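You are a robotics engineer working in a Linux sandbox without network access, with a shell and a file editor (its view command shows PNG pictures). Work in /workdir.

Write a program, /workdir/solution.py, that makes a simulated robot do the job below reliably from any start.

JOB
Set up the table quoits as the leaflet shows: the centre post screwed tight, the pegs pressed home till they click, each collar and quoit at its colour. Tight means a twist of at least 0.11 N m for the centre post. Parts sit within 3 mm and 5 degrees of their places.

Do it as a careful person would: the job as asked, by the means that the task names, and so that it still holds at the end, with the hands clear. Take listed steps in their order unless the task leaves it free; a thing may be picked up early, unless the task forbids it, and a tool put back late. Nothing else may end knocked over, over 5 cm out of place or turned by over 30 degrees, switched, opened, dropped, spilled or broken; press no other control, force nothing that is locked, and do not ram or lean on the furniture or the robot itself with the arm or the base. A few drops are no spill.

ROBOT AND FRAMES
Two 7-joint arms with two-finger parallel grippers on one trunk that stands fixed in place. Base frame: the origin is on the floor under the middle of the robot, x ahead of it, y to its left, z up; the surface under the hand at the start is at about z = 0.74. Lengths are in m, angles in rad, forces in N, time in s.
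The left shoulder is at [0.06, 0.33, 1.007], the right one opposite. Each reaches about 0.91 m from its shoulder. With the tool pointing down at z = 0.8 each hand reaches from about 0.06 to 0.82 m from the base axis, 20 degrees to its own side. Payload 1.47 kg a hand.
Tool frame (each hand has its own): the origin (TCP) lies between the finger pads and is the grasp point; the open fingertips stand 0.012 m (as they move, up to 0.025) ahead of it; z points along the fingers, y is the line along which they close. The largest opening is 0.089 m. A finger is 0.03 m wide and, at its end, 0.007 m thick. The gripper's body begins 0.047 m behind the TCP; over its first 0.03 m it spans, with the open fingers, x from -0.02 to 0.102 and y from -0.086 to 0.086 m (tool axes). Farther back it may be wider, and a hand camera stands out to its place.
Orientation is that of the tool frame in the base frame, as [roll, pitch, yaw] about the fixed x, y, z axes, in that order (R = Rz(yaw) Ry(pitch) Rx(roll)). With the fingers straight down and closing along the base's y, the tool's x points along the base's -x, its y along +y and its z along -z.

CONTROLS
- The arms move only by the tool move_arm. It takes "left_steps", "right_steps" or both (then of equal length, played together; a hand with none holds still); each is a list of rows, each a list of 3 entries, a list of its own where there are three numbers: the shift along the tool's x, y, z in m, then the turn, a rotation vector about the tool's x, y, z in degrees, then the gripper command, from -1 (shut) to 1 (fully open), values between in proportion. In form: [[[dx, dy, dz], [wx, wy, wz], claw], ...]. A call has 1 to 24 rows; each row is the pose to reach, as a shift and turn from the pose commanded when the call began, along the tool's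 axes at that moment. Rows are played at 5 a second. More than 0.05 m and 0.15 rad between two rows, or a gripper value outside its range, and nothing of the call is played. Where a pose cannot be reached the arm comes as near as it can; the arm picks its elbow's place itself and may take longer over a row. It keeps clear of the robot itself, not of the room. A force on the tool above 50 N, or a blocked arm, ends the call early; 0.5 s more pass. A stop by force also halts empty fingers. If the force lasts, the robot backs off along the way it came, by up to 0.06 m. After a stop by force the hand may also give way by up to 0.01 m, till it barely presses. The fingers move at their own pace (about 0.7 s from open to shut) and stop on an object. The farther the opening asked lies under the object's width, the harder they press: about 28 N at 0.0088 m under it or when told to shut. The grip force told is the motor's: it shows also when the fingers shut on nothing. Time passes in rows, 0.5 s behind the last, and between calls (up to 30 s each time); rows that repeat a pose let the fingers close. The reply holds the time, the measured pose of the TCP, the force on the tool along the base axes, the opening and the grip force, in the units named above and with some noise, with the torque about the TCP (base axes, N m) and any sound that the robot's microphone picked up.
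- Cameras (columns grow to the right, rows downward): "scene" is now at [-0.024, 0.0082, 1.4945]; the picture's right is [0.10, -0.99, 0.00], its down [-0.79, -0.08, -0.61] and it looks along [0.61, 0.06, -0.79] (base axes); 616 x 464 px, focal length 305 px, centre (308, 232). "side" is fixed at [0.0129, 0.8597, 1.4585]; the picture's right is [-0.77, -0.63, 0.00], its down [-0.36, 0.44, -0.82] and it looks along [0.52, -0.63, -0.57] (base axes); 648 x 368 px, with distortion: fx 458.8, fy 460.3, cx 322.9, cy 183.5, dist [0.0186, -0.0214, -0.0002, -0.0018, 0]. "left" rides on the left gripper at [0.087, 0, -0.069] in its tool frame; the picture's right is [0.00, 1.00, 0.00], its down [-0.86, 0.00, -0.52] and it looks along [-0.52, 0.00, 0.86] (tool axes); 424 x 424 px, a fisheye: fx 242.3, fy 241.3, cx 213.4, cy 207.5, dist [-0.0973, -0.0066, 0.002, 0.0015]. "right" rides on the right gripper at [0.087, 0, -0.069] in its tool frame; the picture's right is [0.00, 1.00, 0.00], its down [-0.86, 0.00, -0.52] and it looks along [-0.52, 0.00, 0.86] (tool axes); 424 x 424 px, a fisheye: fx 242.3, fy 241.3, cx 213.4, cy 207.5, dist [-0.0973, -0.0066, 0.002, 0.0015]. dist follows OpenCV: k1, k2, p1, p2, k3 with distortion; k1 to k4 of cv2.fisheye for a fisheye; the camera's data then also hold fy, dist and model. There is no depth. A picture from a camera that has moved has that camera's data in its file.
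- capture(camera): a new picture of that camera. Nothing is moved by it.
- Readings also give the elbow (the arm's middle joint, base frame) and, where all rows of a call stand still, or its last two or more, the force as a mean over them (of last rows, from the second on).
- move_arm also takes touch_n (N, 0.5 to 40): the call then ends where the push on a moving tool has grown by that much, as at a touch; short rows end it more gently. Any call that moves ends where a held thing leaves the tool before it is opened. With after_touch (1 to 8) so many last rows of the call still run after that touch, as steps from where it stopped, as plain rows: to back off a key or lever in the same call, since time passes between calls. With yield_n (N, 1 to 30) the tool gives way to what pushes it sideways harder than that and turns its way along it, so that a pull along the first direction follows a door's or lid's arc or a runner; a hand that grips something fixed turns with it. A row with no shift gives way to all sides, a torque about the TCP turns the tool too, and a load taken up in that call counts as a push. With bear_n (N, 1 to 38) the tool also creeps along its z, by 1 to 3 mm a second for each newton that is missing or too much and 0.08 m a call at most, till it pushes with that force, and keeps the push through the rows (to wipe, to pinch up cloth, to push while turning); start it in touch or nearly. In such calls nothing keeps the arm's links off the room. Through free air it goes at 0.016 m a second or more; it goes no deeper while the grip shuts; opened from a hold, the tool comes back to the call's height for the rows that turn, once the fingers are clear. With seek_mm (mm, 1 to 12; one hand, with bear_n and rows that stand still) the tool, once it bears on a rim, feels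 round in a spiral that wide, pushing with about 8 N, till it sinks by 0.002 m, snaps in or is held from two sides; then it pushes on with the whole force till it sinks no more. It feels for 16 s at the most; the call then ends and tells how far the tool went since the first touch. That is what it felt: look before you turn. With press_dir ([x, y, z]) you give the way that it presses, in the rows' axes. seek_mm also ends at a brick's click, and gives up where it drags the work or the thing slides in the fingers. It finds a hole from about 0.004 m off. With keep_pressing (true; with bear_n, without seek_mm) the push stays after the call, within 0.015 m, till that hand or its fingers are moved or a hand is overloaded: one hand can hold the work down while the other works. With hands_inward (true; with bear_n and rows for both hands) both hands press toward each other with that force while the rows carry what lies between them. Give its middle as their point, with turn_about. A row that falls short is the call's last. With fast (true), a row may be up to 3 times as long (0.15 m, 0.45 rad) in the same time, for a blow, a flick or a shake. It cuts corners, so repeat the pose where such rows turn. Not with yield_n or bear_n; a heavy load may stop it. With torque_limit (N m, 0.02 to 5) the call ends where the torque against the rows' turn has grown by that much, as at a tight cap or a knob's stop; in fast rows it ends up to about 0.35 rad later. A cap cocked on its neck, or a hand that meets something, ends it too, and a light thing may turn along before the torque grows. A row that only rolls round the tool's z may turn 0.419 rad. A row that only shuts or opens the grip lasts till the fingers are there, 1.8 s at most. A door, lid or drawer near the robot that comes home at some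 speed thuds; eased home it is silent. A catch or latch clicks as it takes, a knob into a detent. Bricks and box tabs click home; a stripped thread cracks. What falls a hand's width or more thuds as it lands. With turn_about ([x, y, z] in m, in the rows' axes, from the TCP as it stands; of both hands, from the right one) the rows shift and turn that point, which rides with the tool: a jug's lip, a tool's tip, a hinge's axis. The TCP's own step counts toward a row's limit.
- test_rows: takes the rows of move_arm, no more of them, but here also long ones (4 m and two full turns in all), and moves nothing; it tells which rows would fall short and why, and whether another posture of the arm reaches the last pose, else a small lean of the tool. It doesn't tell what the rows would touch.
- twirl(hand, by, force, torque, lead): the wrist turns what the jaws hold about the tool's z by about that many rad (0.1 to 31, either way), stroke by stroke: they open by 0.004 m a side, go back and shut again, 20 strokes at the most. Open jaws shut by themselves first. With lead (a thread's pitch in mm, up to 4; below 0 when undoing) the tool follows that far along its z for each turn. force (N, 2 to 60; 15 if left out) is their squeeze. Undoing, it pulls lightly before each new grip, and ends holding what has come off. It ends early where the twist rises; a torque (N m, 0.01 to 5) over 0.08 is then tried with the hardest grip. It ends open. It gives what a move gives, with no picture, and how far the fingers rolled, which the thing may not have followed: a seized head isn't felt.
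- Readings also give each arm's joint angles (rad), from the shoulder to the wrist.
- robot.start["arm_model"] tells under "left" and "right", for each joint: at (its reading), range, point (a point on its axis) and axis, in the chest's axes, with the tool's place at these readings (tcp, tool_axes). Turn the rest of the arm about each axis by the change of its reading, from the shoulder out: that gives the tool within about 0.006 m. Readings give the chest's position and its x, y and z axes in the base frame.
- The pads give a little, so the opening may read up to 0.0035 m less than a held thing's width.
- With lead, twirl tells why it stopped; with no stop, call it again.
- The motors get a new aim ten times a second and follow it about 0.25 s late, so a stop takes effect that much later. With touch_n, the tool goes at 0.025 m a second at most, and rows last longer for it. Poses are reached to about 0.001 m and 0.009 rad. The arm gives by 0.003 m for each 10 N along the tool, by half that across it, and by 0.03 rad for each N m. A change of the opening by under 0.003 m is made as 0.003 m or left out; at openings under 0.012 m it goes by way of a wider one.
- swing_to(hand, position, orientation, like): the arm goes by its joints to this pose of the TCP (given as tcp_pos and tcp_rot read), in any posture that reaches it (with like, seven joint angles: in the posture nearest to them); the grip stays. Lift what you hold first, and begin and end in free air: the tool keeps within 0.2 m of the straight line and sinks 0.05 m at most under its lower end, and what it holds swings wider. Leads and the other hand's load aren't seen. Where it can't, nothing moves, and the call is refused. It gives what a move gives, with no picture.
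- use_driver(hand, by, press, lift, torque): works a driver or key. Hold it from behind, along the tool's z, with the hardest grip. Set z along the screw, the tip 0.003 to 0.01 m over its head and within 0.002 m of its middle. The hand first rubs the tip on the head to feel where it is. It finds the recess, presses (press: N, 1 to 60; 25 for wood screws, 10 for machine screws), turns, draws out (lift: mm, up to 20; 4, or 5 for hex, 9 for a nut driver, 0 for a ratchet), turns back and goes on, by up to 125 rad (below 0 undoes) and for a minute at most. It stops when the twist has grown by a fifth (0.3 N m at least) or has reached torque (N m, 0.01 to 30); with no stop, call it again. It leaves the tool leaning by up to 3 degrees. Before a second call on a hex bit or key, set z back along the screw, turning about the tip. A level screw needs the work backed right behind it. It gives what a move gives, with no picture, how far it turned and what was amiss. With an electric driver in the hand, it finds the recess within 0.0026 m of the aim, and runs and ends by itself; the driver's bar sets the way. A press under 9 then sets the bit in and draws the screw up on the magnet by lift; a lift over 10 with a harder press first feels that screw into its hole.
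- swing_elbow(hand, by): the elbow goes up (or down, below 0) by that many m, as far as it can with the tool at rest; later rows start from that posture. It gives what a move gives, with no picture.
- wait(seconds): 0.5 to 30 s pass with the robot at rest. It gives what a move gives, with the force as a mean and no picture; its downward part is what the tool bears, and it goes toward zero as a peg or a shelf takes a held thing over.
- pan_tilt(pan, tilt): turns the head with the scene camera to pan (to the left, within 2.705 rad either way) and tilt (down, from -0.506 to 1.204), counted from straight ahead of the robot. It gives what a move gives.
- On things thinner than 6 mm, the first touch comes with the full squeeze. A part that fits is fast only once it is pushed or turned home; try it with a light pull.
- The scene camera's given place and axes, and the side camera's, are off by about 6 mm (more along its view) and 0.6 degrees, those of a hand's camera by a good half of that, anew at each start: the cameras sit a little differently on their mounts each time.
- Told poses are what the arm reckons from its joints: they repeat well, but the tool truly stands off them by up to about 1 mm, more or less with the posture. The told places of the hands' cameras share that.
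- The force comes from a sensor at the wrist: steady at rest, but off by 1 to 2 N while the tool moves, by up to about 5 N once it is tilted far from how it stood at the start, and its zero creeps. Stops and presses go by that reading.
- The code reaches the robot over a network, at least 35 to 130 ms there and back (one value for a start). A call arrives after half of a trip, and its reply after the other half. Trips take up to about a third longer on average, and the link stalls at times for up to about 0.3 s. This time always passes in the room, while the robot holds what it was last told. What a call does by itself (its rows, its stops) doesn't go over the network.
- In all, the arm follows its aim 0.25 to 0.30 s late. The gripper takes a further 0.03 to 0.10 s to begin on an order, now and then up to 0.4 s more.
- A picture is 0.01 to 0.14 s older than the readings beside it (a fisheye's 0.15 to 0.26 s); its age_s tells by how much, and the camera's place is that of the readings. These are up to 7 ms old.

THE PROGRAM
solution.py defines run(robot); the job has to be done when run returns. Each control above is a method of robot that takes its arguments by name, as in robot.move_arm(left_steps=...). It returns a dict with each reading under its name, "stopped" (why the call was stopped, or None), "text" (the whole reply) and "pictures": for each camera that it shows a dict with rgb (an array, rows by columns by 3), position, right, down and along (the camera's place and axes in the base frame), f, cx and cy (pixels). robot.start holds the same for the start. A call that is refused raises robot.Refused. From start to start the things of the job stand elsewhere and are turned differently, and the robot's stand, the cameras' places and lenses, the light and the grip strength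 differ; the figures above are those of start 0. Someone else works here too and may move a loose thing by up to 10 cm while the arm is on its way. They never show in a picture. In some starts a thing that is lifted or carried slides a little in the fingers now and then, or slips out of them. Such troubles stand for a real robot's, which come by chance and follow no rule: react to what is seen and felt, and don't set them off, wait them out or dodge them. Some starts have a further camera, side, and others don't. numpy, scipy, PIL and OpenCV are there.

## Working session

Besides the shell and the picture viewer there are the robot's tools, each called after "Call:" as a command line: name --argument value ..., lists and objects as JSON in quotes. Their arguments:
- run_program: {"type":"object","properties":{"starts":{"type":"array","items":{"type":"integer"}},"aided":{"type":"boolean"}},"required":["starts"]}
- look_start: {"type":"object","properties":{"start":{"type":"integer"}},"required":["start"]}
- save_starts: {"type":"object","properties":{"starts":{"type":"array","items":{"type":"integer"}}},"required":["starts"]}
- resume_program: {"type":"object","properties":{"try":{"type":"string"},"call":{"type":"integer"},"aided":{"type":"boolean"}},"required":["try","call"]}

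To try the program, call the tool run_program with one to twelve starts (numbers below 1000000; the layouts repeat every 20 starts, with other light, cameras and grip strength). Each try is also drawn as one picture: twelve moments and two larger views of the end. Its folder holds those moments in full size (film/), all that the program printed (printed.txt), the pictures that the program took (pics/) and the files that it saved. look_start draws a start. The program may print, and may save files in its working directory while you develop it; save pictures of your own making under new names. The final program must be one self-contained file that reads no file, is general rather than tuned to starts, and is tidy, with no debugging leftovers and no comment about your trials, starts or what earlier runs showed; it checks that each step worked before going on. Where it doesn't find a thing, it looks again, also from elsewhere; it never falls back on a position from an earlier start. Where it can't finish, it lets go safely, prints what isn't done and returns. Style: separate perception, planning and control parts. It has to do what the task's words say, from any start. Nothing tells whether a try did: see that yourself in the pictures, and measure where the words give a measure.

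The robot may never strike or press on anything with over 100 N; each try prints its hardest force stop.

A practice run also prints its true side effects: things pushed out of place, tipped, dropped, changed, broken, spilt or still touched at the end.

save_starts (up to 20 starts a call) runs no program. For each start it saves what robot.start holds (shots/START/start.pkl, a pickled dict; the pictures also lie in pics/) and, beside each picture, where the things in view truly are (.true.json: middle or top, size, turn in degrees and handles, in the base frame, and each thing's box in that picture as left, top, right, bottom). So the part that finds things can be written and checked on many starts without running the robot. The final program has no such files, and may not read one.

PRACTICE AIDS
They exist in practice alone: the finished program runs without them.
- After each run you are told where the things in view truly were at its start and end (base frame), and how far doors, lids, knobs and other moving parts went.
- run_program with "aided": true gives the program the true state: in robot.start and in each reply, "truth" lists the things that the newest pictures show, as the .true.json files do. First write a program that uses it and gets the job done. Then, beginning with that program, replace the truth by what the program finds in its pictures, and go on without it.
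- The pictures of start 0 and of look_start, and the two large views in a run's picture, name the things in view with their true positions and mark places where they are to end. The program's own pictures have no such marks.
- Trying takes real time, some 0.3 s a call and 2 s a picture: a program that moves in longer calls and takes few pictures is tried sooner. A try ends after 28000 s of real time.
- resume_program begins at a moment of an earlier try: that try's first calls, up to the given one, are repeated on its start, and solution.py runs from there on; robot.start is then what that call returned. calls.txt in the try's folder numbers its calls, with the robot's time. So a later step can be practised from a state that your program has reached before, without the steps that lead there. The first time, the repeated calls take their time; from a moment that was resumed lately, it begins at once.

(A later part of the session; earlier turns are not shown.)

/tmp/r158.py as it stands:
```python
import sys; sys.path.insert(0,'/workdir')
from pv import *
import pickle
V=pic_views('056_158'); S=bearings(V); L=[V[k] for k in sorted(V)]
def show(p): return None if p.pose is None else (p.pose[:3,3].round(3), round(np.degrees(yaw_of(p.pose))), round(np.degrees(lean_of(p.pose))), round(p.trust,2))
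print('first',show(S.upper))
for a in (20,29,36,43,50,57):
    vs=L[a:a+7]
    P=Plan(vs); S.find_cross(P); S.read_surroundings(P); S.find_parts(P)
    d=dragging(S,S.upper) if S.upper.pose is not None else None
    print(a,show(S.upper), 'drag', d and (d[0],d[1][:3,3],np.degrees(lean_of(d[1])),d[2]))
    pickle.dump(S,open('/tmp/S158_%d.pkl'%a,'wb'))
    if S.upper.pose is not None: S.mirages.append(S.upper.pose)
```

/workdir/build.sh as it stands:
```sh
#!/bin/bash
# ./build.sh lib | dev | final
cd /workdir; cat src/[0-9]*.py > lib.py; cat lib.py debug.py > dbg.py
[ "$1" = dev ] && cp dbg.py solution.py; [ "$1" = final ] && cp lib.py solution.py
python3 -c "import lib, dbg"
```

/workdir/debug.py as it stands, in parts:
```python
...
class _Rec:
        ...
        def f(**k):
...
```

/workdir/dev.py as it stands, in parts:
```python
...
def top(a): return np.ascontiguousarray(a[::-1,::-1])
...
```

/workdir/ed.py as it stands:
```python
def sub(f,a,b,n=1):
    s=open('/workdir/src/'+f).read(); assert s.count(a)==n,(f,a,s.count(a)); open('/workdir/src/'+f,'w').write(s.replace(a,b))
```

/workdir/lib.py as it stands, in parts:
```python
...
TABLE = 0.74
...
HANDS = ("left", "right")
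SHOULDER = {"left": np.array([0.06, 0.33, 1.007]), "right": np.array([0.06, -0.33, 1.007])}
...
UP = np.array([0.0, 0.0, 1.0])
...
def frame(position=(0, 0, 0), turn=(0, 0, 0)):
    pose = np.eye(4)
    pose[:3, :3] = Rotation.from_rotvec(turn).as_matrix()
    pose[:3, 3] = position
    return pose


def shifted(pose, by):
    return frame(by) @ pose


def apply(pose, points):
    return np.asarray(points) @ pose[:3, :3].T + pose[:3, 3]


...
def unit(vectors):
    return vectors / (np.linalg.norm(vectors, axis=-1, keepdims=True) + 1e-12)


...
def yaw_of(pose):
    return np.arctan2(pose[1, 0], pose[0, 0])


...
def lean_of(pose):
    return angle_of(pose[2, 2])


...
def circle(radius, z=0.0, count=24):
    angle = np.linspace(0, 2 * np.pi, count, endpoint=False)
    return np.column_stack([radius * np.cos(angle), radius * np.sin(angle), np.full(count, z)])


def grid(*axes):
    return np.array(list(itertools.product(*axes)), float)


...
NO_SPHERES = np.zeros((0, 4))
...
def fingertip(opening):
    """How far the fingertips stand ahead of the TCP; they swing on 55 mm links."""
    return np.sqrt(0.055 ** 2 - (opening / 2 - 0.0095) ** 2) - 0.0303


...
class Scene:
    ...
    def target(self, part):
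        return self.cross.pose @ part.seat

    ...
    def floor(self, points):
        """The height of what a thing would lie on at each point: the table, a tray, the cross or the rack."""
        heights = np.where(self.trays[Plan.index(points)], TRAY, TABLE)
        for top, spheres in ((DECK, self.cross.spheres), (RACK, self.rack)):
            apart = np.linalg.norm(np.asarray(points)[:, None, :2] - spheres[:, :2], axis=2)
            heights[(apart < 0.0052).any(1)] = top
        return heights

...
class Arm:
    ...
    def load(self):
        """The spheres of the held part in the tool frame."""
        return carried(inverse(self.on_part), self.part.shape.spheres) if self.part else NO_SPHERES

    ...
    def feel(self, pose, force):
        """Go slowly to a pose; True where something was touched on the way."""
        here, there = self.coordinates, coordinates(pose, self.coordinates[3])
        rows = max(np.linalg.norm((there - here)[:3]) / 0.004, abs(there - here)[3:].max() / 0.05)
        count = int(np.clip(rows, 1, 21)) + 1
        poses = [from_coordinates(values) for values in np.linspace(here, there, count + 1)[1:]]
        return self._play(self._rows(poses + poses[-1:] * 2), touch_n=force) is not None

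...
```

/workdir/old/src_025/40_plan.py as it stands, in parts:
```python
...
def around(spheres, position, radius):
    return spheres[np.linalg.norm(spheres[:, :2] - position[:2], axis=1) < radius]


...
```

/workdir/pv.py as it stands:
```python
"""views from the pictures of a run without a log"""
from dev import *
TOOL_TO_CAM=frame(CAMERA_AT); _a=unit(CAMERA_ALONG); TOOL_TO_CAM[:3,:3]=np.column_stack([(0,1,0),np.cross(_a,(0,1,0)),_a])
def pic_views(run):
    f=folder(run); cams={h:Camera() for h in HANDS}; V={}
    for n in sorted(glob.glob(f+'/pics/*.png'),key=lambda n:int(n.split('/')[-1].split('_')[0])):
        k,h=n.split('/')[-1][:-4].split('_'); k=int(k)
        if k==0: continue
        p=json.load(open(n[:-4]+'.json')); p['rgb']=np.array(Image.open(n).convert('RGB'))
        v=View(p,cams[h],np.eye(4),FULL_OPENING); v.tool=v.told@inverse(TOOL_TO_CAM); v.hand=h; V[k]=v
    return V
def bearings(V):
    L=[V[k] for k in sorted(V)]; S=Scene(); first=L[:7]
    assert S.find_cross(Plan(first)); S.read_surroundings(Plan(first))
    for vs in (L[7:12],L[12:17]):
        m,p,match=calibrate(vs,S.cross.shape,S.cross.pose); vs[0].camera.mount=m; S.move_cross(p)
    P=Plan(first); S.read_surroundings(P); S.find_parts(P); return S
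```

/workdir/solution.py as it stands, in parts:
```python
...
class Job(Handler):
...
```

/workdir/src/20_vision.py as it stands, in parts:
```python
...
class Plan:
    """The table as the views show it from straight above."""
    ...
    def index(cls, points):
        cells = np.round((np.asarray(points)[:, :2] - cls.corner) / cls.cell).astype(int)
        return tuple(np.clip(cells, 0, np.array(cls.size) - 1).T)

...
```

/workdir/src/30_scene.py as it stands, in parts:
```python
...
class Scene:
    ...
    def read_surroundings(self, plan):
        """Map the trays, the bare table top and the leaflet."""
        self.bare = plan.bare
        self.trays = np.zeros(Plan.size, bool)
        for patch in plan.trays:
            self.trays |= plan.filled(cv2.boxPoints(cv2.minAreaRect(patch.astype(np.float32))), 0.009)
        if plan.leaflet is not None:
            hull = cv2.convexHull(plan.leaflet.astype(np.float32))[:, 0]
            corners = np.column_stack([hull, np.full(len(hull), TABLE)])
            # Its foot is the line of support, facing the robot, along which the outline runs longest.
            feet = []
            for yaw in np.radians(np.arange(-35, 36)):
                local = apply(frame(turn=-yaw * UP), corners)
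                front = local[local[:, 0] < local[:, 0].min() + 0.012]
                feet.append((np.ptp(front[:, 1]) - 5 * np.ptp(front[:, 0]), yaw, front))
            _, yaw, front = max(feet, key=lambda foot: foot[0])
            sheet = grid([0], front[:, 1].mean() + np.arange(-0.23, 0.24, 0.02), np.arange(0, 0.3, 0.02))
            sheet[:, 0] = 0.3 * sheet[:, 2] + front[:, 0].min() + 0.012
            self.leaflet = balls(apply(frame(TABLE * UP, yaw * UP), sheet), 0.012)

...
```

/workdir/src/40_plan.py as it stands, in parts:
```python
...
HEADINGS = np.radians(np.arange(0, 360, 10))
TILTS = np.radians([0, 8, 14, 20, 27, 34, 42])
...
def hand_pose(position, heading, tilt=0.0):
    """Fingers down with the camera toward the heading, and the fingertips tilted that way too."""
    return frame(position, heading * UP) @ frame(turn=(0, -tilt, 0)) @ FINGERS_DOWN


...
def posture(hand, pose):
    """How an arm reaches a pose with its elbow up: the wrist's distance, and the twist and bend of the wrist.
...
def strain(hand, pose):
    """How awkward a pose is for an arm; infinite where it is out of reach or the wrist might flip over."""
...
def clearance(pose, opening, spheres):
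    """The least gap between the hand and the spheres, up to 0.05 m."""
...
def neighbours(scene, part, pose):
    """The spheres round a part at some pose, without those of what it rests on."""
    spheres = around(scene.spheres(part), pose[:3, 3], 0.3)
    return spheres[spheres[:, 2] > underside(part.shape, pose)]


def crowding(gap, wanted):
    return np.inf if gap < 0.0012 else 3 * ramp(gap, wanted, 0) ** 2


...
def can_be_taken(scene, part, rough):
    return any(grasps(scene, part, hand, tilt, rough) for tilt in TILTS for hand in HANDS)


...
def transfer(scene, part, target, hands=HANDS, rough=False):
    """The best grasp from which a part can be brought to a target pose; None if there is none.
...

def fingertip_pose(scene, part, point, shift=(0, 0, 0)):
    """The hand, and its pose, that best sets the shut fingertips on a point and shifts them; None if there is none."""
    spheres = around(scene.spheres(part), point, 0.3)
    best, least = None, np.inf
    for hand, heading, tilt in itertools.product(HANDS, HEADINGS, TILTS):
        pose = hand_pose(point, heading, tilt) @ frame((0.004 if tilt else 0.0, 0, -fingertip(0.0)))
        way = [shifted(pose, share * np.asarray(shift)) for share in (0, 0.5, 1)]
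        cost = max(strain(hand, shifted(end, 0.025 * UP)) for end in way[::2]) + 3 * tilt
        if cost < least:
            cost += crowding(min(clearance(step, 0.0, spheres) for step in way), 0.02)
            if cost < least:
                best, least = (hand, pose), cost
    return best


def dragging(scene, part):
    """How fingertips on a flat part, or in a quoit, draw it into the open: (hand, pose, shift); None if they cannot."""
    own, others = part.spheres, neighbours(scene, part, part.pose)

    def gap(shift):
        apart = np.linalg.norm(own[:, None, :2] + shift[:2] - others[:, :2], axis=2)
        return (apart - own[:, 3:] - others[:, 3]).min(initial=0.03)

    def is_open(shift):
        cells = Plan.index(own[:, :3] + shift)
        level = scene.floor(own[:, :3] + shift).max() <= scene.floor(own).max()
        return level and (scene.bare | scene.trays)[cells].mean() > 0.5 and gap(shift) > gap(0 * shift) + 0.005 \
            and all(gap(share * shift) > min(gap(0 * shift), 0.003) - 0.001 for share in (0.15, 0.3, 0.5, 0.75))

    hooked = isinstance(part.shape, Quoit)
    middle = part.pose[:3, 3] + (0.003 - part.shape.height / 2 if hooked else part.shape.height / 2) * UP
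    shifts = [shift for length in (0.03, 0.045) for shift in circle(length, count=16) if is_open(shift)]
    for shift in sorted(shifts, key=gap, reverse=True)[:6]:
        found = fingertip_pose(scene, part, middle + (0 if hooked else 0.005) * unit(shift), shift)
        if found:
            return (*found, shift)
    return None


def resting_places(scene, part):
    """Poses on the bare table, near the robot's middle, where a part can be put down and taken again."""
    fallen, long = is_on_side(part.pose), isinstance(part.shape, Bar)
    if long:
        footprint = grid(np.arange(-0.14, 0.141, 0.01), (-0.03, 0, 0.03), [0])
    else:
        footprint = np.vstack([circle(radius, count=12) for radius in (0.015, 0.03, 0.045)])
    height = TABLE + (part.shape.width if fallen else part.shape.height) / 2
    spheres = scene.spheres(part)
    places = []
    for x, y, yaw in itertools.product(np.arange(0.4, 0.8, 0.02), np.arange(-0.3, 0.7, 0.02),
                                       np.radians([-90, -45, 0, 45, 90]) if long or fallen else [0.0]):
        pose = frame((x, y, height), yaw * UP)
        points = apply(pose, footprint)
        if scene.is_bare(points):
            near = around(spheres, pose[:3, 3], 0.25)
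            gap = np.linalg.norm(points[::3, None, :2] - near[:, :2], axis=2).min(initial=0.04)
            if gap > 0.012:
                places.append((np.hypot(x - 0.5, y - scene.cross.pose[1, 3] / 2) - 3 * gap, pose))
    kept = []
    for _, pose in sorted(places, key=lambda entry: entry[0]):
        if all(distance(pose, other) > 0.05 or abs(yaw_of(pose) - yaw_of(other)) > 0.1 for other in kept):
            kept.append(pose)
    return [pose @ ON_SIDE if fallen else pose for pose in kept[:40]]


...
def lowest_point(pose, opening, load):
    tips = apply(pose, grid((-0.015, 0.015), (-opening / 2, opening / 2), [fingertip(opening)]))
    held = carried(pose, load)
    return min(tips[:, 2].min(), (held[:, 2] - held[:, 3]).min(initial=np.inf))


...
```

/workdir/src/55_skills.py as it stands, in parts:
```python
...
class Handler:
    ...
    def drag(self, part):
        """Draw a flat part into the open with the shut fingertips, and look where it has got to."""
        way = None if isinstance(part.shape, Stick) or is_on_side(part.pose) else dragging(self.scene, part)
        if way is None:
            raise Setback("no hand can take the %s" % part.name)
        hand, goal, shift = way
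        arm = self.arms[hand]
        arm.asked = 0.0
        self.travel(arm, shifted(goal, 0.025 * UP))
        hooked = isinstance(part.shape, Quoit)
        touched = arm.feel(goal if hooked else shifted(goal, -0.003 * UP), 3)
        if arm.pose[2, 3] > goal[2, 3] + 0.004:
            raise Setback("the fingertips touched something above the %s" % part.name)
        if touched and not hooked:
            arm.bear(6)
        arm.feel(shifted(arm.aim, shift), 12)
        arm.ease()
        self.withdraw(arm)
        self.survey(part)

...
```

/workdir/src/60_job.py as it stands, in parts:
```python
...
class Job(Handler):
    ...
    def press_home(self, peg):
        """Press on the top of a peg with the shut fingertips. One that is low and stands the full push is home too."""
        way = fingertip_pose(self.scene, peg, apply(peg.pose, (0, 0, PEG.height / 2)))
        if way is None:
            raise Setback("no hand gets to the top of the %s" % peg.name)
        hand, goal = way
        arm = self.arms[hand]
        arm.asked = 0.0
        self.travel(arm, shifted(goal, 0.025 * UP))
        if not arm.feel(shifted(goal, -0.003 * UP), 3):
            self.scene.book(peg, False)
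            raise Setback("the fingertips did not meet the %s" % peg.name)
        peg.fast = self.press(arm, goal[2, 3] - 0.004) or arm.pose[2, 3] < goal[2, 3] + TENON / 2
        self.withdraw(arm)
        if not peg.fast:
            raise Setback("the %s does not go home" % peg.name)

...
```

```bash
cd /workdir; python3 - <<'EOF'
from ed import sub
s=open('src/40_plan.py').read()
a=s.index('def fingertip_pose('); b=s.index('def resting_places(')
new='''def fingertip_pose(scene, part, point, shift=(0, 0, 0)):
    """The hand, and its pose, that best sets the shut fingertips on a point and shifts them; None if there is none."""
    spheres = around(scene.spheres(part), point, 0.3)
    beside = part.spheres if isinstance(part.shape, Bar) else NO_SPHERES
    best, least = None, np.inf
    for hand, heading, tilt in itertools.product(HANDS, HEADINGS, TILTS):
        pose = hand_pose(point, heading, tilt) @ frame((0.004 if tilt else 0.0, 0, -fingertip(0.0)))
        if not isinstance(part.shape, Stick):
            pose = shifted(pose, (point[2] - lowest_point(pose, 0.0, NO_SPHERES)) * UP)
        way = [shifted(pose, share * np.asarray(shift)) for share in (0, 0.5, 1)]
        cost = max(strain(hand, shifted(end, up * UP)) for end in way[::2] for up in (0, 0.025)) + 3 * tilt
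        if cost < least and clearance(pose, 0.0, beside) > 0.003:
            cost += crowding(min(clearance(step, 0.0, spheres) for step in way), 0.02)
            if cost < least:
                best, least = (hand, pose), cost
    return best


def drag_points(part, way):
    """Where the fingertips go to draw a flat part that way: behind a bar, into a quoit or onto a collar."""
    shape, middle = part.shape, part.pose[:3, 3]
    if isinstance(shape, Bar):
        side = abs(way @ part.pose[:3, :3]) @ shape.half
        return [middle - (side + apart) * way for apart in (0.012, 0.021)]
    if isinstance(shape, Quoit):
        return [middle + (0.003 - shape.height / 2) * UP]
    return [middle + shape.height / 2 * UP + 0.005 * way]


def dragging(scene, part):
    """How fingertips draw a flat part into the open or into reach: (hand, pose, shift); None if they cannot."""
    own, others = part.spheres, neighbours(scene, part, part.pose)
    ground = scene.bare | scene.trays
    ground[Plan.index(np.vstack([own[:, :3] + by for by in circle(0.004, count=8)]))] = True

    def gap(shift):
        apart = np.linalg.norm(own[:, None, :2] + shift[:2] - others[:, :2], axis=2)
        return (apart - own[:, 3:] - others[:, 3]).min(initial=0.03)

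    def merit(shift):
        away = min(np.linalg.norm((part.pose[:3, 3] + shift - shoulder)[:2]) for shoulder in SHOULDER.values())
        return gap(shift) - 0.25 * max(away - 0.65, 0)

    def is_open(shift):
        before, after = scene.floor(own[:, :3]), scene.floor(own[:, :3] + shift)
        level = before.min() <= after.min() and after.max() <= before.max()
        return level and ground[Plan.index(own[:, :3] + shift)].mean() > 0.8 \\
            and all(gap(share * shift) > min(gap(0 * shift), 0.003) - 0.001 for share in (0.15, 0.3, 0.5, 0.75, 1))

    if isinstance(part.shape, Bar):
        shifts = apply(frame(turn=yaw_of(part.pose) * UP), np.vstack([circle(0.05, count=4), circle(0.09, count=4)]))
    else:
        shifts = np.vstack([circle(0.03, count=16), circle(0.045, count=16)])
    shifts = [shift for shift in shifts if merit(shift) > merit(0 * shift) + 0.005 and is_open(shift)]
    for shift in sorted(shifts, key=merit, reverse=True)[:6]:
        for point in drag_points(part, unit(shift)):
            found = fingertip_pose(scene, part, point, shift)
            if found:
                return (*found, shift)
    return None


'''
open('src/40_plan.py','w').write(s[:a]+new+s[b:])
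sub('55_skills.py','''        """Draw a flat part into the open with the shut fingertips, and look where it has got to."""''','''        """Draw a flat part to a better place with the shut fingertips, and look where it has got to."""''')
sub('55_skills.py','''        hooked = isinstance(part.shape, Quoit)
''','''        hooked = not isinstance(part.shape, Collar)
''')
EOF
./build.sh lib; sed -n '/^class Plan/,/def lying/p' src/20_vision.py
cat > /tmp/d158.py <<'EOF'
import sys; sys.path.insert(0,'/workdir')
from pv import *
import pickle, time
for a in (29,36,43,50,57):
    S=pickle.load(open('/tmp/S158_%d.pkl'%a,'rb')); t=time.time()
    d=dragging(S,S.upper)
    print(a,'drag', d and (d[0],d[1][:3,3],np.degrees(yaw_of(d[1])),180-np.degrees(lean_of(d[1])),d[2],posture(d[0],d[1])),time.time()-t)
    if d:
        S.upper.pose=shifted(S.upper.pose,d[2]*0.9); print('   then',transfer(S,S.upper,S.target(S.upper)) is not None, can_be_taken(S,S.upper,True))
EOF
python3 /tmp/d158.py
```

```text
class Plan:
    """The table as the views show it from straight above."""
    cell = 0.0025
    corner = np.array([0.30, -0.80])
    size = (280, 680)

    def __init__(self, views):
        self.views = views
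        self.cells = np.stack(np.indices(self.size), axis=-1) * self.cell + self.corner
        self.lookups = {}
        self.bare = self.score("table", TABLE) > 0.5
        top = self.filled(np.vstack(self.patches(self.bare, 0.03, bridge=0.02) or [self.cells.reshape(-1, 2)]))
        grey = (self.score("grey", TRAY) > 0.5) & top
        # The leaflet stands up, so in the table's plane it seems to reach far back.
        self.leaflet = next((patch for patch in self.patches(grey, 0.012) if patch[:, 0].max() > 0.95), None)
        self.field = top if self.leaflet is None else top & ~self.filled(self.leaflet, 0.003)
        self.trays = self.patches(grey & self.field, 0.02, bridge=0.06)
        self.field &= np.any([np.linalg.norm(self.cells - at[:2], axis=-1) < 0.88 for at in SHOULDER.values()], axis=0)

    @classmethod
    def index(cls, points):
        cells = np.round((np.asarray(points)[:, :2] - cls.corner) / cls.cell).astype(int)
        return tuple(np.clip(cells, 0, np.array(cls.size) - 1).T)

    def _lookup(self, z):
        if z not in self.lookups:
            points = np.dstack([self.cells, np.full(self.size, z)])
            coarse = points[::2, ::2]
            self.lookups[z] = []
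            for view in self.views:
                rays = coarse.reshape(-1, 3) - view.pose[:3, 3]
                weight = view.sees(coarse.reshape(-1, 3)) * (unit(rays)[:, 2] < -0.5) / (rays ** 2).sum(1) ** 2
                weight = weight.reshape(coarse.shape[:2]).repeat(2, 0).repeat(2, 1).astype(np.float32)
                self.lookups[z].append((view.project(points), weight))
        return self.lookups[z]

    def layers(self, colour, z):
        """For each view: the colour's score at that height, and how well the view shows each cell."""
        return [(sample(view.score(colour), pixels), weight)
                for view, (pixels, weight) in zip(self.views, self._lookup(z))]

    def score(self, colour, z):
        layers = self.layers(colour, z)
        return sum(score * weight for score, weight in layers) / (sum(weight for _, weight in layers) + 1e-6)

    def filled(self, points, margin=0.0):
        """The cells within a margin of the convex hull of some points."""
        cells = np.round((points - self.corner) / self.cell).astype(np.int32)[:, ::-1]
        mask = cv2.fillConvexPoly(np.zeros(self.size, np.uint8), cv2.convexHull(cells.copy()), 1)
        return cv2.distanceTransform(1 - mask, cv2.DIST_L2, 3) * self.cell <= margin

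    def near(self, points, margin):
        """The cells within a margin of any of some points."""
        far = np.ones(self.size, np.uint8)
        far[self.index(points)] = 0
        return cv2.distanceTransform(far, cv2.DIST_L2, 5) * self.cell <= margin

    def peaks(self, score, least, count, apart):
        score = score * self.field
        for _ in range(count):
            cell = np.unravel_index(np.argmax(score), score.shape)
            if score[cell] < least:
                return
            yield cell
            score[np.linalg.norm(self.cells - self.cells[cell], axis=-1) < apart] = -1

    def lying(self, shape, count=4, floor=TRAY, within=True, before=None):
29 drag None 0.6854188442230225
36 drag None 0.6736350059509277
43 drag ('left', array([0.8237, 0.4127, 0.7782]), np.float64(29.999999999999996), np.float64(34.0), array([0.0481, 0.0136, 0.    ]), (np.float64(0.5811875069593202), np.float64(0.5987157672599942), np.float64(0.38420522031192283))) 0.2331695556640625
   then False False
50 drag None 0.3620595932006836
57 drag None 0.35323143005371094
```

```bash
cd /workdir; cat > /tmp/d158b.py <<'EOF'
import sys; sys.path.insert(0,'/workdir')
from pv import *
import pickle, time
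ims=[]
for a in (20,29,43):
    S=pickle.load(open('/tmp/S158_%d.pkl'%a,'rb'))
    im=np.zeros(Plan.size+(3,),np.uint8); im[S.bare]=(60,140,60); im[S.trays]=(120,120,120)
    im[Plan.index(S.spheres()[len(S.leaflet):,:3])]=(255,255,0)
    low=S.leaflet[S.leaflet[:,2]<0.75]; 
    for p in low: 
        i,j=Plan.index([p[:3]]); cv2.circle(im,(int(j[0]),int(i[0])),3,(255,0,0),-1)
    print(a, low[0,:2], low[-1,:2])
    ims.append(top(im))
Image.fromarray(np.vstack(ims)).save('/tmp/m.png')
EOF
python3 /tmp/d158b.py
```

```text
20 [ 0.8461 -0.1399] [0.7821 0.3156]
29 [ 0.8645 -0.2487] [0.7925 0.2056]
43 [ 0.8509 -0.1692] [0.7868 0.2863]
```

View /tmp/m.png

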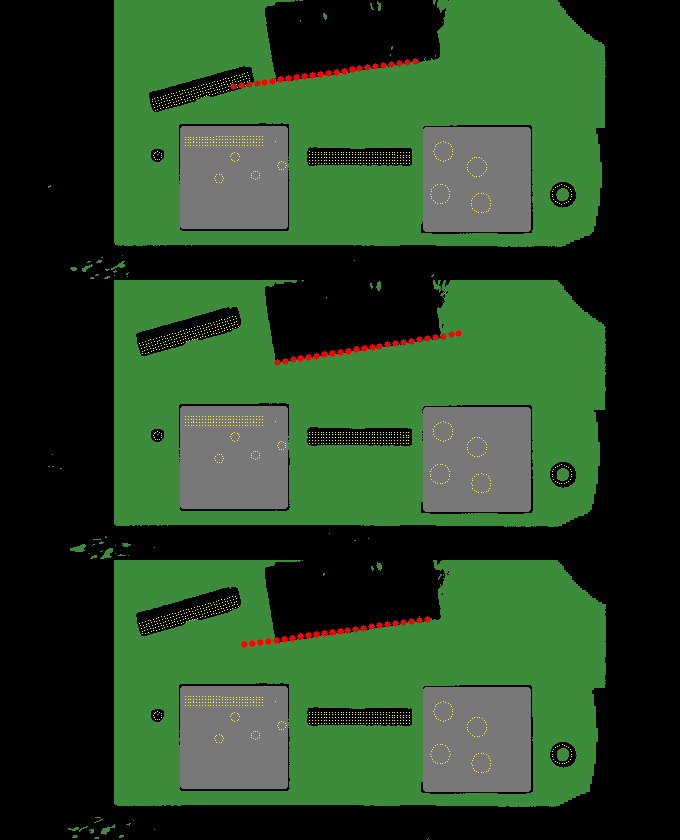

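```bash
cd /workdir; cat > /tmp/reach.py <<'EOF'
import sys; sys.path.insert(0,'/workdir')
from pv import *
for tilt in (0,14,20,27,30,34,38,42,50,58):
    best=None
    for dh in range(0,181,10):
      for r in np.arange(0.9,0.6,-0.003):
        p=np.array([0.06+r,0.33,0.75]); t=np.radians(tilt)
        pose=hand_pose(p,np.radians(dh),t)@frame((0.004 if tilt else 0,0,-fingertip(0.0)))
        pose=shifted(pose,(p[2]-lowest_point(pose,0.0,NO_SPHERES))*UP)
        if max(strain('left',shifted(pose,u*UP)) for u in (0,.025))<np.inf:
            if best is None or r>best[0]: best=(round(r,3),dh,np.round(posture('left',pose),3))
            break
    r=0.846; p=np.array([0.06+r,0.33,0.75]);pose=hand_pose(p,0,t)@frame((0.004 if tilt else 0,0,-fingertip(0.0))); pose=shifted(pose,(p[2]-lowest_point(pose,0.0,NO_SPHERES))*UP)
    print(tilt,best,np.round(posture('left',pose),3))
EOF
python3 /tmp/reach.py; python3 - <<'EOF'
import pickle
s=pickle.load(open('/workdir/shots/1/start.pkl','rb'))
for j in s['arm_model']['left']['joints'] if 'joints' in s['arm_model']['left'] else s['arm_model']['left']: print(j)
EOF
```

```text
0 (np.float64(0.717), 0, array([0.641, 0.   , 1.226])) [0.77  0.    1.366]
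14 (np.float64(0.777), 0, array([0.642, 0.   , 0.951])) [0.711 0.    1.091]
20 (np.float64(0.801), 0, array([0.641, 0.   , 0.819])) [0.686 0.    0.965]
27 (np.float64(0.828), 0, array([0.642, 0.   , 0.677])) [0.66  0.    0.811]
30 (np.float64(0.837), 0, array([0.641, 0.   , 0.601])) [0.65  0.    0.743]
34 (np.float64(0.849), 0, array([0.641, 0.   , 0.508])) [0.638 0.    0.483]
38 (np.float64(0.861), 0, array([0.643, 0.   , 0.429])) [0.628 0.    0.319]
42 (np.float64(0.867), 10, array([0.642, 0.309, 0.364])) [0.619 0.    0.177]
50 (np.float64(0.876), 20, array([0.643, 0.718, 0.372])) [ 0.606  0.    -0.075]
58 (np.float64(0.873), 30, array([0.643, 1.151, 0.526])) [ 0.601  0.    -0.297]
at
range
point
axis
slides
tcp
tool_axes
```

```bash
cd /workdir; cat > /tmp/d158c.py <<'EOF'
import sys; sys.path.insert(0,'/workdir')
from pv import *
import pickle, time
S=pickle.load(open('/tmp/S158_29.pkl','rb')); part=S.upper
way=-unit(part.pose[:3,1])*np.sign(part.pose[0,1]); print(way)
for L in (0.05,0.09):
  shift=L*way
  for apart in (0.012,0.016,0.021,0.025):
    point=part.pose[:3,3]-(0.018+apart)*way
    for heading,tilt in itertools.product(HEADINGS,TILTS):
        pose = hand_pose(point, heading, tilt) @ frame((0.004 if tilt else 0.0, 0, -fingertip(0.0)))
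        pose = shifted(pose, (point[2] - lowest_point(pose, 0.0, NO_SPHERES)) * UP)
        if strain('left',pose)<np.inf:
            print(L,apart,round(np.degrees(heading)),round(np.degrees(tilt)),np.round(posture('left',pose),3),np.round(posture('left',shifted(pose,shift)),3),np.round(posture('left',shifted(pose,shift+.025*UP)),3),round(clearance(pose,0.0,part.spheres),4)) if apart in(0.021,0.016) and L==0.05 else None
EOF
python3 /tmp/d158c.py
```

```text
[-0.9623 -0.2719 -0.    ]
0.05 0.016 0 34 [0.634 0.187 0.464] [0.585 0.176 0.246] [0.582 0.171 0.28 ] -0.0001
0.05 0.016 10 34 [0.633 0.074 0.447] [0.584 0.089 0.232] [0.582 0.087 0.267] 0.0007
0.05 0.016 20 34 [0.636 0.331 0.505] [0.587 0.349 0.3  ] [0.585 0.341 0.331] 0.001
0.05 0.016 30 34 [0.643 0.572 0.635] [0.595 0.593 0.417] [0.593 0.579 0.445] -0.0002
0.05 0.016 30 42 [0.625 0.668 0.412] [0.576 0.694 0.329] [0.573 0.673 0.34 ] -0.0007
0.05 0.016 40 42 [0.637 0.899 0.606] [0.589 0.925 0.49 ] [0.587 0.901 0.506] -0.0016
0.05 0.016 340 42 [0.629 0.774 0.491] [0.58  0.775 0.38 ] [0.577 0.752 0.393] -0.0018
0.05 0.016 350 34 [0.639 0.438 0.552] [0.589 0.431 0.334] [0.587 0.421 0.364] -0.0011
0.05 0.021 0 34 [0.639 0.188 0.5  ] [0.59  0.177 0.263] [0.587 0.172 0.296] 0.0038
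0.05 0.021 10 34 [0.638 0.072 0.482] [0.589 0.088 0.248] [0.587 0.085 0.283] 0.0048
0.05 0.021 20 34 [0.641 0.329 0.543] [0.592 0.347 0.314] [0.59  0.339 0.345] 0.0051
0.05 0.021 30 42 [0.629 0.666 0.43 ] [0.581 0.692 0.332] [0.578 0.671 0.345] 0.0029
0.05 0.021 40 42 [0.642 0.897 0.633] [0.594 0.922 0.496] [0.591 0.898 0.512] 0.0018
0.05 0.021 340 42 [0.634 0.774 0.513] [0.585 0.775 0.386] [0.582 0.752 0.4  ] 0.0017
0.05 0.021 350 34 [0.644 0.439 0.597] [0.594 0.432 0.35 ] [0.592 0.422 0.379] 0.0026
```

```bash
cd /workdir; python3 - <<'EOF'
from ed import sub
s=open('src/40_plan.py').read()
a=s.index('def fingertip_pose('); b=s.index('def drag_points(')
new='''def fingertip_pose(shape, point, heading, tilt):
    """The pose with the shut fingertips on the top of a stick, or with their lowest edge as low as the point."""
    pose = hand_pose(point, heading, tilt) @ frame((0.004 if tilt else 0.0, 0, -fingertip(0.0)))
    return pose if isinstance(shape, Stick) else shifted(pose, (point[2] - lowest_point(pose, 0.0, NO_SPHERES)) * UP)


def touching(scene, part, point, shift=np.zeros(3)):
    """How shut fingertips are best set on a point and shifted: (hand, first pose, last pose); None if they cannot be.

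    The hand gets more upright on the way, which keeps the wrist bent as the arm folds.
    """
    spheres = around(scene.spheres(part), point, 0.3)
    beside = part.spheres if isinstance(part.shape, Bar) else NO_SPHERES
    best, least = None, np.inf
    for hand, heading, tilt in itertools.product(HANDS, HEADINGS, TILTS):
        way = [fingertip_pose(part.shape, point + gone, heading, tilt * (1 - 4 * np.linalg.norm(gone)))
               for gone in np.outer((0, 0.5, 1), shift)]
        cost = max(strain(hand, shifted(end, up * UP)) for end in way[::2] for up in (0, 0.025)) + 3 * tilt
        if cost < least and clearance(way[0], 0.0, beside) > 0.003:
            cost += crowding(min(clearance(step, 0.0, spheres) for step in way), 0.02)
            if cost < least:
                best, least = (hand, way[0], way[-1]), cost
    return best


'''
open('src/40_plan.py','w').write(s[:a]+new+s[b:])
sub('40_plan.py','''into the open or into reach: (hand, pose, shift); None if they cannot."""''','''into the open or into reach, as touching gives it; None if they cannot."""''')
sub('40_plan.py','''            found = fingertip_pose(scene, part, point, shift)
            if found:
                return (*found, shift)
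''','''            found = touching(scene, part, point, shift)
            if found:
                return found
''')
sub('55_skills.py','hand, goal, shift = way','hand, goal, end = way')
sub('55_skills.py','arm.feel(shifted(arm.aim, shift), 12)','arm.feel(shifted(end, (arm.aim - goal)[:3, 3]), 12)')
sub('60_job.py','''        way = fingertip_pose(self.scene, peg,''','''        way = touching(self.scene, peg,''')
sub('60_job.py','''        hand, goal = way
''','''        hand, goal, _ = way
''')
sub('30_scene.py','''            sheet = grid([0], front[:, 1].mean() + np.arange(-0.23, 0.24, 0.02), np.arange(0, 0.3, 0.02))
''','''            middle = (front[:, 1].min() + front[:, 1].max()) / 2
            sheet = grid([0], middle + np.arange(-0.23, 0.24, 0.02), np.arange(0, 0.3, 0.02))
''')
EOF
grep -n fingertip_pose debug.py src/*; ./build.sh lib; python3 /tmp/r158.py | cut -c1-80; sed -i 's/,d\[2\],posture/,d[2][:3,3],posture/; s/shifted(S.upper.pose,d\[2\]\*0.9)/shifted(S.upper.pose,(d[2]-d[1])[:3,3]*(0.9,0.9,0))/' /tmp/d158.py; python3 /tmp/d158.py; python3 /tmp/d158b.py; ls surv | wc -l; sed -n '30,80p' dev.py
```

```text
src/40_plan.py:252:def fingertip_pose(shape, point, heading, tilt):
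src/40_plan.py:267:        way = [fingertip_pose(part.shape, point + gone, heading, tilt * (1 - 4 * np.linalg.norm(gone)))
first (array([0.771, 0.392, 0.75 ]), -75, 0, np.float64(0.9))
20 (array([0.77 , 0.395, 0.75 ]), -74, 0, np.float64(0.91)) drag ('left', array(
       [ 0.1703, -0.9848,  0.0337,  0.3922],
       [ 0.1942,  0.    , -0.981 ,  0.7763],
       [ 0.    ,  0.    ,  0.    ,  1.    ]]))
29 (array([0.861, 0.426, 0.75 ]), -74, 0, np.float64(0.91)) drag ('left', array(
       [ 0.1613, -0.9848,  0.0644,  0.4111],
       [ 0.3707,  0.    , -0.9287,  0.7777],
       [ 0.    ,  0.    ,  0.    ,  1.    ]]))
36 (array([0.861, 0.426, 0.75 ]), -74, 0, np.float64(0.81)) drag ('left', array(
       [ 0.1613, -0.9848,  0.0644,  0.4109],
       [ 0.3707,  0.    , -0.9287,  0.7777],
       [ 0.    ,  0.    ,  0.    ,  1.    ]]))
43 (array([0.861, 0.426, 0.75 ]), -74, 0, np.float64(0.68)) drag ('left', array(
       [ 0.1613, -0.9848,  0.0644,  0.4111],
       [ 0.3707,  0.    , -0.9287,  0.7777],
       [ 0.    ,  0.    ,  0.    ,  1.    ]]))
50 (array([0.862, 0.426, 0.75 ]), -74, 0, np.float64(0.57)) drag ('left', array(
       [ 0.1613, -0.9848,  0.0644,  0.4109],
       [ 0.3707,  0.    , -0.9287,  0.7777],
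       [ 0.    ,  0.    ,  0.    ,  1.    ]]))
57 (array([0.862, 0.426, 0.75 ]), -74, 0, np.float64(0.46)) drag ('left', array(
       [ 0.1613, -0.9848,  0.0644,  0.411 ],
       [ 0.3707,  0.    , -0.9287,  0.7777],
       [ 0.    ,  0.    ,  0.    ,  1.    ]]))
29 drag ('left', array([0.889 , 0.4347, 0.7782]), np.float64(10.0), np.float64(34.0), array([0.8072, 0.4111, 0.7777]), (np.float64(0.6380556248691868), np.float64(0.0722983592000831), np.float64(0.4824322655183641))) 0.47249650955200195
   then False True
36 drag ('left', array([0.889 , 0.4346, 0.7782]), np.float64(10.0), np.float64(34.0), array([0.8073, 0.4109, 0.7777]), (np.float64(0.6381052804243392), np.float64(0.07245941310787726), np.float64(0.4828324676964982))) 0.45354676246643066
   then False True
43 drag ('left', array([0.8889, 0.4348, 0.7782]), np.float64(10.0), np.float64(34.0), array([0.8072, 0.4111, 0.7777]), (np.float64(0.638031641973579), np.float64(0.07203728061832138), np.float64(0.48223006944113367))) 0.4444766044616699
   then False True
50 drag ('left', array([0.8893, 0.4346, 0.7782]), np.float64(10.0), np.float64(34.0), array([0.8075, 0.4109, 0.7777]), (np.float64(0.6383625335532899), np.float64(0.0725976132531148), np.float64(0.48488480097426906))) 0.4122641086578369
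   then False True
57 drag ('left', array([0.8894, 0.4347, 0.7782]), np.float64(10.0), np.float64(34.0), array([0.8077, 0.411 , 0.7777]), (np.float64(0.6385240977477076), np.float64(0.07234609150942455), np.float64(0.48616907711880986))) 0.43241357803344727
   then False True
20 [ 0.8538 -0.1943] [0.7897 0.2612]
29 [ 0.8608 -0.2254] [0.7888 0.229 ]
43 [ 0.8583 -0.2221] [0.7943 0.2335]
109
def calibrated(n):
    """views of a run with cameras calibrated as in the run (independent of the present code)"""
    cams={h:Camera() for h in HANDS}; V=views(n,cams)
    for l in open(folder(n)+'/trace.txt'):
        m=re.match(r'(\d+) t\d+ +calib \d+ \[(.*?)\] \[(.*?)\]',l)
        if m: V[int(m[1])].camera.mount=frame(np.array(m[2].split(),float)/1000,np.array(m[3].split(),float)/1000)
    return V
def events(n,pat):
    for l in open(folder(n)+'/trace.txt'):
        m=re.match(r'(\d+) t\d+ +'+pat,l)
        if m: yield int(m[1]),m,l
def nums(s): return np.array(s.split(),float)
_V={}
def survey(f):
    d=pickle.load(open('/workdir/surv/%s.pkl'%f,'rb'))
    if d['run'] not in _V: _V.clear(); _V[d['run']]=calibrated(d['run'])
    V=_V[d['run']]
    for v in V.values(): v.scores={}
    vs=[V[i] for i in d['calls']]; S=Scene(); S.move_cross(d['cross'])
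    for p in S.parts:
        if p.name in d['seated']: S.book(p,True)
    T={}
    for v in vs:
        for t in v.truth or []:
            if not any(u['name']==t['name'] and (t['name']!='peg' or np.linalg.norm(np.subtract(u['centre'],t['centre']))<.01) for u in T.values()): T[len(T)]=t
    return S,vs,list(T.values()),[V[i] for i in sorted(V)[:7]]
def mosaic(P,z=TRAY+.007):
    L=P._lookup(z); w=[x[1]**3 for x in L]; w=np.array(w); w=w/(w.sum(0)+1e-9)
    return np.clip(150*sum(sample(v.rgb,px)*k[...,None] for v,(px,_),k in zip(P.views,L,w)),0,255).astype(np.uint8)
```

```bash
cd /workdir; cat > /tmp/leaf.py <<'EOF'
import sys; sys.path.insert(0,'/workdir')
from pv import *
from multiprocessing import Pool
def one(run):
    V=pic_views(run); L=[V[k] for k in sorted(V)]
    P=Plan(L[:7]); 
    if P.leaflet is None: return run,None
    hull = cv2.convexHull(P.leaflet.astype(np.float32))[:, 0]
    corners = np.column_stack([hull, np.full(len(hull), TABLE)]); feet=[]
    for yaw in np.radians(np.arange(-35, 36)):
        local = apply(frame(turn=-yaw * UP), corners)
        front = local[local[:, 0] < local[:, 0].min() + 0.012]
        feet.append((np.ptp(front[:, 1]) - 5 * np.ptp(front[:, 0]), yaw, front))
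    _, yaw, front = max(feet, key=lambda foot: foot[0])
    return run, round(np.degrees(yaw)), np.round([front[:,0].min(),front[:,1].min(),front[:,1].max(),np.ptp(front[:,1]),front[:,1].mean()-(front[:,1].min()+front[:,1].max())/2],3)
runs=[f.split('/')[-1].replace('start','') for f in sorted(glob.glob('/workdir/runs/04[1]_*')+glob.glob('/workdir/runs/05[236]_*'))]
with Pool(4) as p:
    for r in p.map(one,runs): print(*r)
EOF
python3 /tmp/leaf.py; grep -n -E "^(AIM_ERR|PEGS_ONLY|DROPS)" debug.py
```

```text
041_136 -10 [0.782 0.002 0.418 0.416 0.025]
041_137 -10 [0.774 0.08  0.498 0.418 0.024]
041_138 7 [ 0.811 -0.302  0.108  0.41   0.021]
041_139 3 [ 0.832 -0.189  0.229  0.418 -0.021]
041_140 -5 [ 0.761 -0.059  0.358  0.417  0.046]
041_141 2 [ 0.823 -0.214  0.196  0.41  -0.075]
041_142 -12 [ 0.799  0.137  0.557  0.42  -0.008]
041_143 0 [ 0.832 -0.068  0.345  0.413  0.008]
041_144 -1 [ 0.751 -0.102  0.316  0.418 -0.008]
041_145 0 [ 0.812 -0.062  0.352  0.415 -0.039]
052_146 1 [ 0.801 -0.066  0.348  0.415  0.096]
052_147 2 [ 0.818 -0.144  0.269  0.413 -0.075]
052_148 -2 [ 0.747 -0.119  0.301  0.42   0.007]
052_149 -3 [ 0.798 -0.078  0.343  0.42  -0.007]
052_150 -8 [0.868 0.06  0.484 0.425 0.024]
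052_151 4 [ 0.823 -0.143  0.268  0.411 -0.005]
053_152 5 [ 0.789 -0.095  0.324  0.419 -0.02 ]
053_153 -2 [ 0.809 -0.197  0.214  0.41  -0.012]
053_154 -3 [ 0.808 -0.17   0.248  0.418 -0.007]
053_155 -10 [ 0.801 -0.096  0.317  0.414 -0.001]
053_156 -8 [ 0.79  -0.024  0.392  0.416  0.045]
053_157 -10 [0.776 0.085 0.498 0.413 0.031]
056_158 7 [ 0.809 -0.302  0.109  0.411  0.041]
056_159 3 [ 0.837 -0.189  0.231  0.42   0.031]
056_160 -6 [ 0.754 -0.043  0.374  0.417  0.014]
056_161 2 [ 0.826 -0.214  0.201  0.415 -0.037]
056_162 -12 [ 0.792  0.139  0.55   0.411 -0.022]
056_163 -3 [ 0.827 -0.029  0.387  0.415  0.024]
98:AIM_ERR = 0.004
107:PEGS_ONLY = True
113:DROPS = 0.0
```

```bash
cd /workdir; sed -n 90,140p debug.py
```

```text
_wrap(Job, 'height_over_seat', lambda r, s, arm: arm.part.shape is PEG and tr('  over', '%.1f' % (1000 * r), _true(arm.part.name, arm.held_pose)))
_S0 = Setback.__init__
def _sb(self, *a): _S0(self, *a); tr('SETBACK', *a)
Setback.__init__ = _sb
_J0 = Job.__init__
def _j(self, r): _J0(self, r); _STATE['job'] = self
Job.__init__ = _j

AIM_ERR = 0.004
_fh0 = Job.find_hole
def _fh(self, arm, goal):
    rng = np.random.default_rng(int(abs(arm.pose[0, 3] * arm.pose[1, 3]) * 1e7))
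    a = rng.uniform(0, 6.28); e = AIM_ERR * rng.uniform(0.3, 1) * np.array([np.cos(a), np.sin(a), 0])
    n = len(_LOG); _fh0(self, arm, shifted(goal, e))
    at = arm.pose[:3, 3] - goal[:3, 3]
    tr('  HOLE', arm.part.name, 'injected', np.round(e[:2] * 1000, 1), 'dabs', sum('touch_n' in k for _, k, _r in _LOG[n:]), 'found at (tool)', np.round((arm.pose[:3, :3].T @ (at * (1, 1, 0)))[:2] * 1000, 1), 'over %.1f' % (at[2] * 1000), 'true', np.round(_STATE.get('in' + arm.hand, []), 1))
Job.find_hole = _fh
PEGS_ONLY = True
_tr0 = Job.thread_ring
def _ring_stop(self, ring):
    if PEGS_ONLY: raise RuntimeError('probe over')
    _tr0(self, ring)
Job.thread_ring = _ring_stop
DROPS = 0.0
_go0 = Handler._go
def _go_drop(self, arm, pose):
    if DROPS and arm.part is not None and not hasattr(arm.part, 'dropped') and distance(arm.pose, pose) > 0.12:
        arm.part.dropped = True
        rng = np.random.default_rng(int(abs(arm.pose[0, 3]) * 1e4))
        if rng.random() > DROPS: return _go0(self, arm, pose)
        way = route(arm.hand, arm.coordinates, pose, arm.opening, self.scene.spheres(arm.part), arm.load)
        arm.follow(way[:2])
        count = int(max(np.linalg.norm((way[2] - way[1])[:3]) / 0.025, np.linalg.norm((way[2] - way[1])[3:]) / 0.125)) + 1
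        n = int(rng.integers(0, min(count, 18)))
        poses = [from_coordinates(way[1] + (way[2] - way[1]) * (i + 1) / count) for i in range(min(n + 4, count))]
        rows = arm._rows(poses)
        steps = [[[float(v) for v in a], [float(v) for v in np.degrees(b)], -1.0 if i < n else float((arm.opening + 0.006) * 2 / FULL_OPENING - 1)] for i, (a, b) in enumerate(rows)]
        self.link.call('move_arm', **{arm.hand + '_steps': steps}); arm.aim = arm.pose
        lost = arm.part; arm.forget_part(); lost.pose = None; arm.set_opening(0.0)
        tr('DROPPED', lost.name, poses[min(n + 1, len(poses) - 1)][:3, 3])
        raise Setback('test drop of the ' + lost.name)
    _go0(self, arm, pose)
Handler._go = _go_drop
for _n in ('get_bearings', 'work'):
    def _g(self, _f=getattr(Job, _n)):
        try: return _f(self)
        except Setback: raise
        except Exception as e: 'probe over' in str(e) or print(_tb.format_exc()[-600:]); raise
    setattr(Job, _n, _g)
_run = run
def run(robot):
```

```bash
cd /workdir; sed -i 's/^AIM_ERR = .*/AIM_ERR = 0.0/; s/^PEGS_ONLY = .*/PEGS_ONLY = False/' debug.py; ./build.sh dev; cat >> solution.py <<'EOF'
def _stop(self, part): raise RuntimeError('probe over')
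Job.stand_post = _stop
EOF
cat mkprobe.sh probe_state.py probe_drop.py; sed -n 140,170p debug.py
```

```text
#!/bin/bash
# mkprobe.sh RUN SEATED MORE
cd /workdir; ./build.sh lib; (cat dbg.py; echo "_RUN, _SEATED, _MORE = '$1', $2, $3"; cat /tmp/probe_state.py) > solution.py


import glob, json
from PIL import Image
def _bearings(self):
    T2C = frame(CAMERA_AT); a = unit(CAMERA_ALONG); T2C[:3, :3] = np.column_stack([(0, 1, 0), np.cross(a, (0, 1, 0)), a])
    L = []
    for n in sorted(glob.glob('/workdir/runs/%s/pics/*.png' % _RUN)):
        if n.split('/')[-1].startswith('000') or len(L) >= 17: continue
        h = n[:-4].split('_')[-1]; p = json.load(open(n[:-4] + '.json')); p['rgb'] = np.array(Image.open(n).convert('RGB'))
        v = View(p, self.arms[h].camera, np.eye(4), FULL_OPENING); v.tool = v.told @ inverse(T2C); L.append(v)
    S = self.scene; S.find_cross(Plan(L[:7])); S.read_surroundings(Plan(L[:7]))
    for vs in (L[7:12], L[12:17]):
        m, p, match = calibrate(vs, S.cross.shape, S.cross.pose); vs[0].camera.mount = m; S.move_cross(p)
    P = Plan(L[:7]); S.read_surroundings(P); S.find_parts(P)
    for p in S.parts[:_SEATED]: S.book(p, True); p.fast = isinstance(p.shape, Stick)
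    self.recover(S.parts[_SEATED])
Job.get_bearings = _bearings
_ring0 = Job.thread_ring
def _ring(self, ring):
    if self.scene.parts.index(ring) > _SEATED + _MORE: raise RuntimeError("probe over")
    _ring0(self, ring)
Job.thread_ring = _ring

def _run(robot):
    job = Job(robot); job.get_bearings(); sc = job.scene
    rng = np.random.default_rng(int(robot.start['left_tcp_pos'][0] * 1e4))
    groups = [[sc.post], [sc.pegs[0]], [sc.pegs[1], sc.collars[0]], [sc.pegs[2], sc.collars[int(rng.integers(1, 5))]], [sc.pegs[3]], sc.collars[1:]]
    for group in groups:
        for part in group:
            try:
                if part.pose is None or hasattr(part, 'dropped'): continue
                part.dropped = True
                arm = job.fetch(part, lambda hands: transfer(sc, part, sc.target(part), hands) or (_ for _ in ()).throw(Setback('none')))
                way = route(arm.hand, arm.coordinates, shifted(arm.pose, sc.target(part)[:3, 3] - part.pose[:3, 3]), arm.opening, sc.spheres(part), arm.load)
                here = arm.coordinates; poses = []
                for there in way[:3]:
                    count = int(np.linalg.norm((there - here)[:3]) / 0.025 + 0.9)
                    poses += [from_coordinates(here + (there - here) * (i + 1) / count) for i in range(count)]; here = there
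                n = int(rng.integers(1, 8)); poses = (poses + poses[-1:] * 12)[:n + 4]
                steps = [[[float(v) for v in a], [float(v) for v in np.degrees(b)], -1.0 if i < n else float((arm.opening + 0.006) * 2 / FULL_OPENING - 1)] for i, (a, b) in enumerate(arm._rows(poses))]
                job.link.call('move_arm', **{arm.hand + '_steps': steps}); arm.aim = arm.pose
                arm.forget_part(); part.pose = None; arm.set_opening(0.05)
                tr('DROPPED', part.name, poses[min(n + 1, len(poses) - 1)][:3, 3])
            except Setback as s:
                print(s)
                for arm in job.arms.values():
                    if arm.part: arm.release(0.05)
                    job.withdraw(arm)
        tr('SURVEY'); job.overview(SURVEY); tr('  dt 0')
def run(robot):
    try: _run(_Rec(robot))
    except Exception: print(_tb.format_exc()[-500:])
    finally:
        print('calls', len(_LOG), 't', _STATE.get('t'), 'cpu %.0f' % _time.process_time())
        open('trace.txt', 'w').write('\n'.join(_TR) + '\n')
        _pickle.dump(({k: v for k, v in robot.start.items() if k != 'pictures'}, _LOG), open('log.pkl', 'wb'))
```

Call:
resume_program --try "056_start158" --call 100 --aided true

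```text
start 158: the program ran to its end; ended at 466 s after 85 calls; force stops 0; side effects: none; picture: runs/057_start158/film.png
truly, at the start (base frame, m): lower cross bar middle [0.605, 0.0, 0.757], turned -90.0 degrees; upper cross bar middle [0.77, 0.393, 0.75], turned -75.0 degrees; red collar middle [0.56, 0.261, 0.754], turned -90.0 degrees; red quoit middle [0.514, -0.506, 0.745], turned -133.0 degrees; blue collar middle [0.609, 0.505, 0.746], turned 17.0 degrees; blue quoit middle [0.515, -0.203, 0.753], turned -14.0 degrees; yellow collar middle [0.584, 0.195, 0.754], turned 171.0 degrees; yellow quoit middle [0.581, -0.294, 0.753], turned -89.0 degrees; green collar middle [0.606, 0.312, 0.754], turned -110.0 degrees; green quoit middle [0.491, -0.305, 0.753], turned -89.0 degrees; white collar middle [0.552, 0.352, 0.754], turned -162.0 degrees; white quoit middle [0.621, -0.21, 0.753], turned -49.0 degrees; centre post middle [0.645, 0.21, 0.79], turned -90.0 degrees; peg middle [0.645, 0.415, 0.788], turned -90.0 degrees; peg middle [0.645, 0.365, 0.788], turned -90.0 degrees; peg middle [0.645, 0.315, 0.788], turned -90.0 degrees
truly, at the end (base frame, m): lower cross bar middle [0.605, 0.0, 0.757], turned -90.0 degrees; upper cross bar middle [0.605, 0.0, 0.75], turned 0.0 degrees; red collar middle [0.56, 0.261, 0.754], turned -90.0 degrees; red quoit middle [0.514, -0.506, 0.745], turned -133.0 degrees; blue collar middle [0.609, 0.505, 0.746], turned 17.0 degrees; blue quoit middle [0.515, -0.203, 0.753], turned -14.0 degrees; yellow collar middle [0.584, 0.195, 0.754], turned 171.0 degrees; yellow quoit middle [0.581, -0.294, 0.753], turned -89.0 degrees; green collar middle [0.606, 0.312, 0.754], turned -110.0 degrees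; green quoit middle [0.491, -0.305, 0.753], turned -89.0 degrees; white collar middle [0.552, 0.352, 0.754], turned -162.0 degrees; white quoit middle [0.621, -0.21, 0.753], turned -49.0 degrees; centre post middle [0.645, 0.21, 0.79], turned -90.0 degrees; peg middle [0.645, 0.415, 0.788], turned -90.0 degrees; peg middle [0.645, 0.365, 0.788], turned -90.0 degrees; peg middle [0.645, 0.315, 0.788], turned -90.0 degrees
Stopped: probe over.
Not done: stand the centre post on the cross; screw the centre post tight; put in the peg for blue; press home the peg for blue; put in the peg for green; press home the peg for green; put in the peg for yellow; press home the peg for yellow; put in the peg for red; press home the peg for red; put on the blue collar; put on the green collar; put on the yellow collar; put on the red collar; put on the white collar; put on the blue quoit; put on the green quoit; put on the yellow quoit; put on the red quoit; put on the white quoit.
calls 85 t 466.2 cpu 34
```

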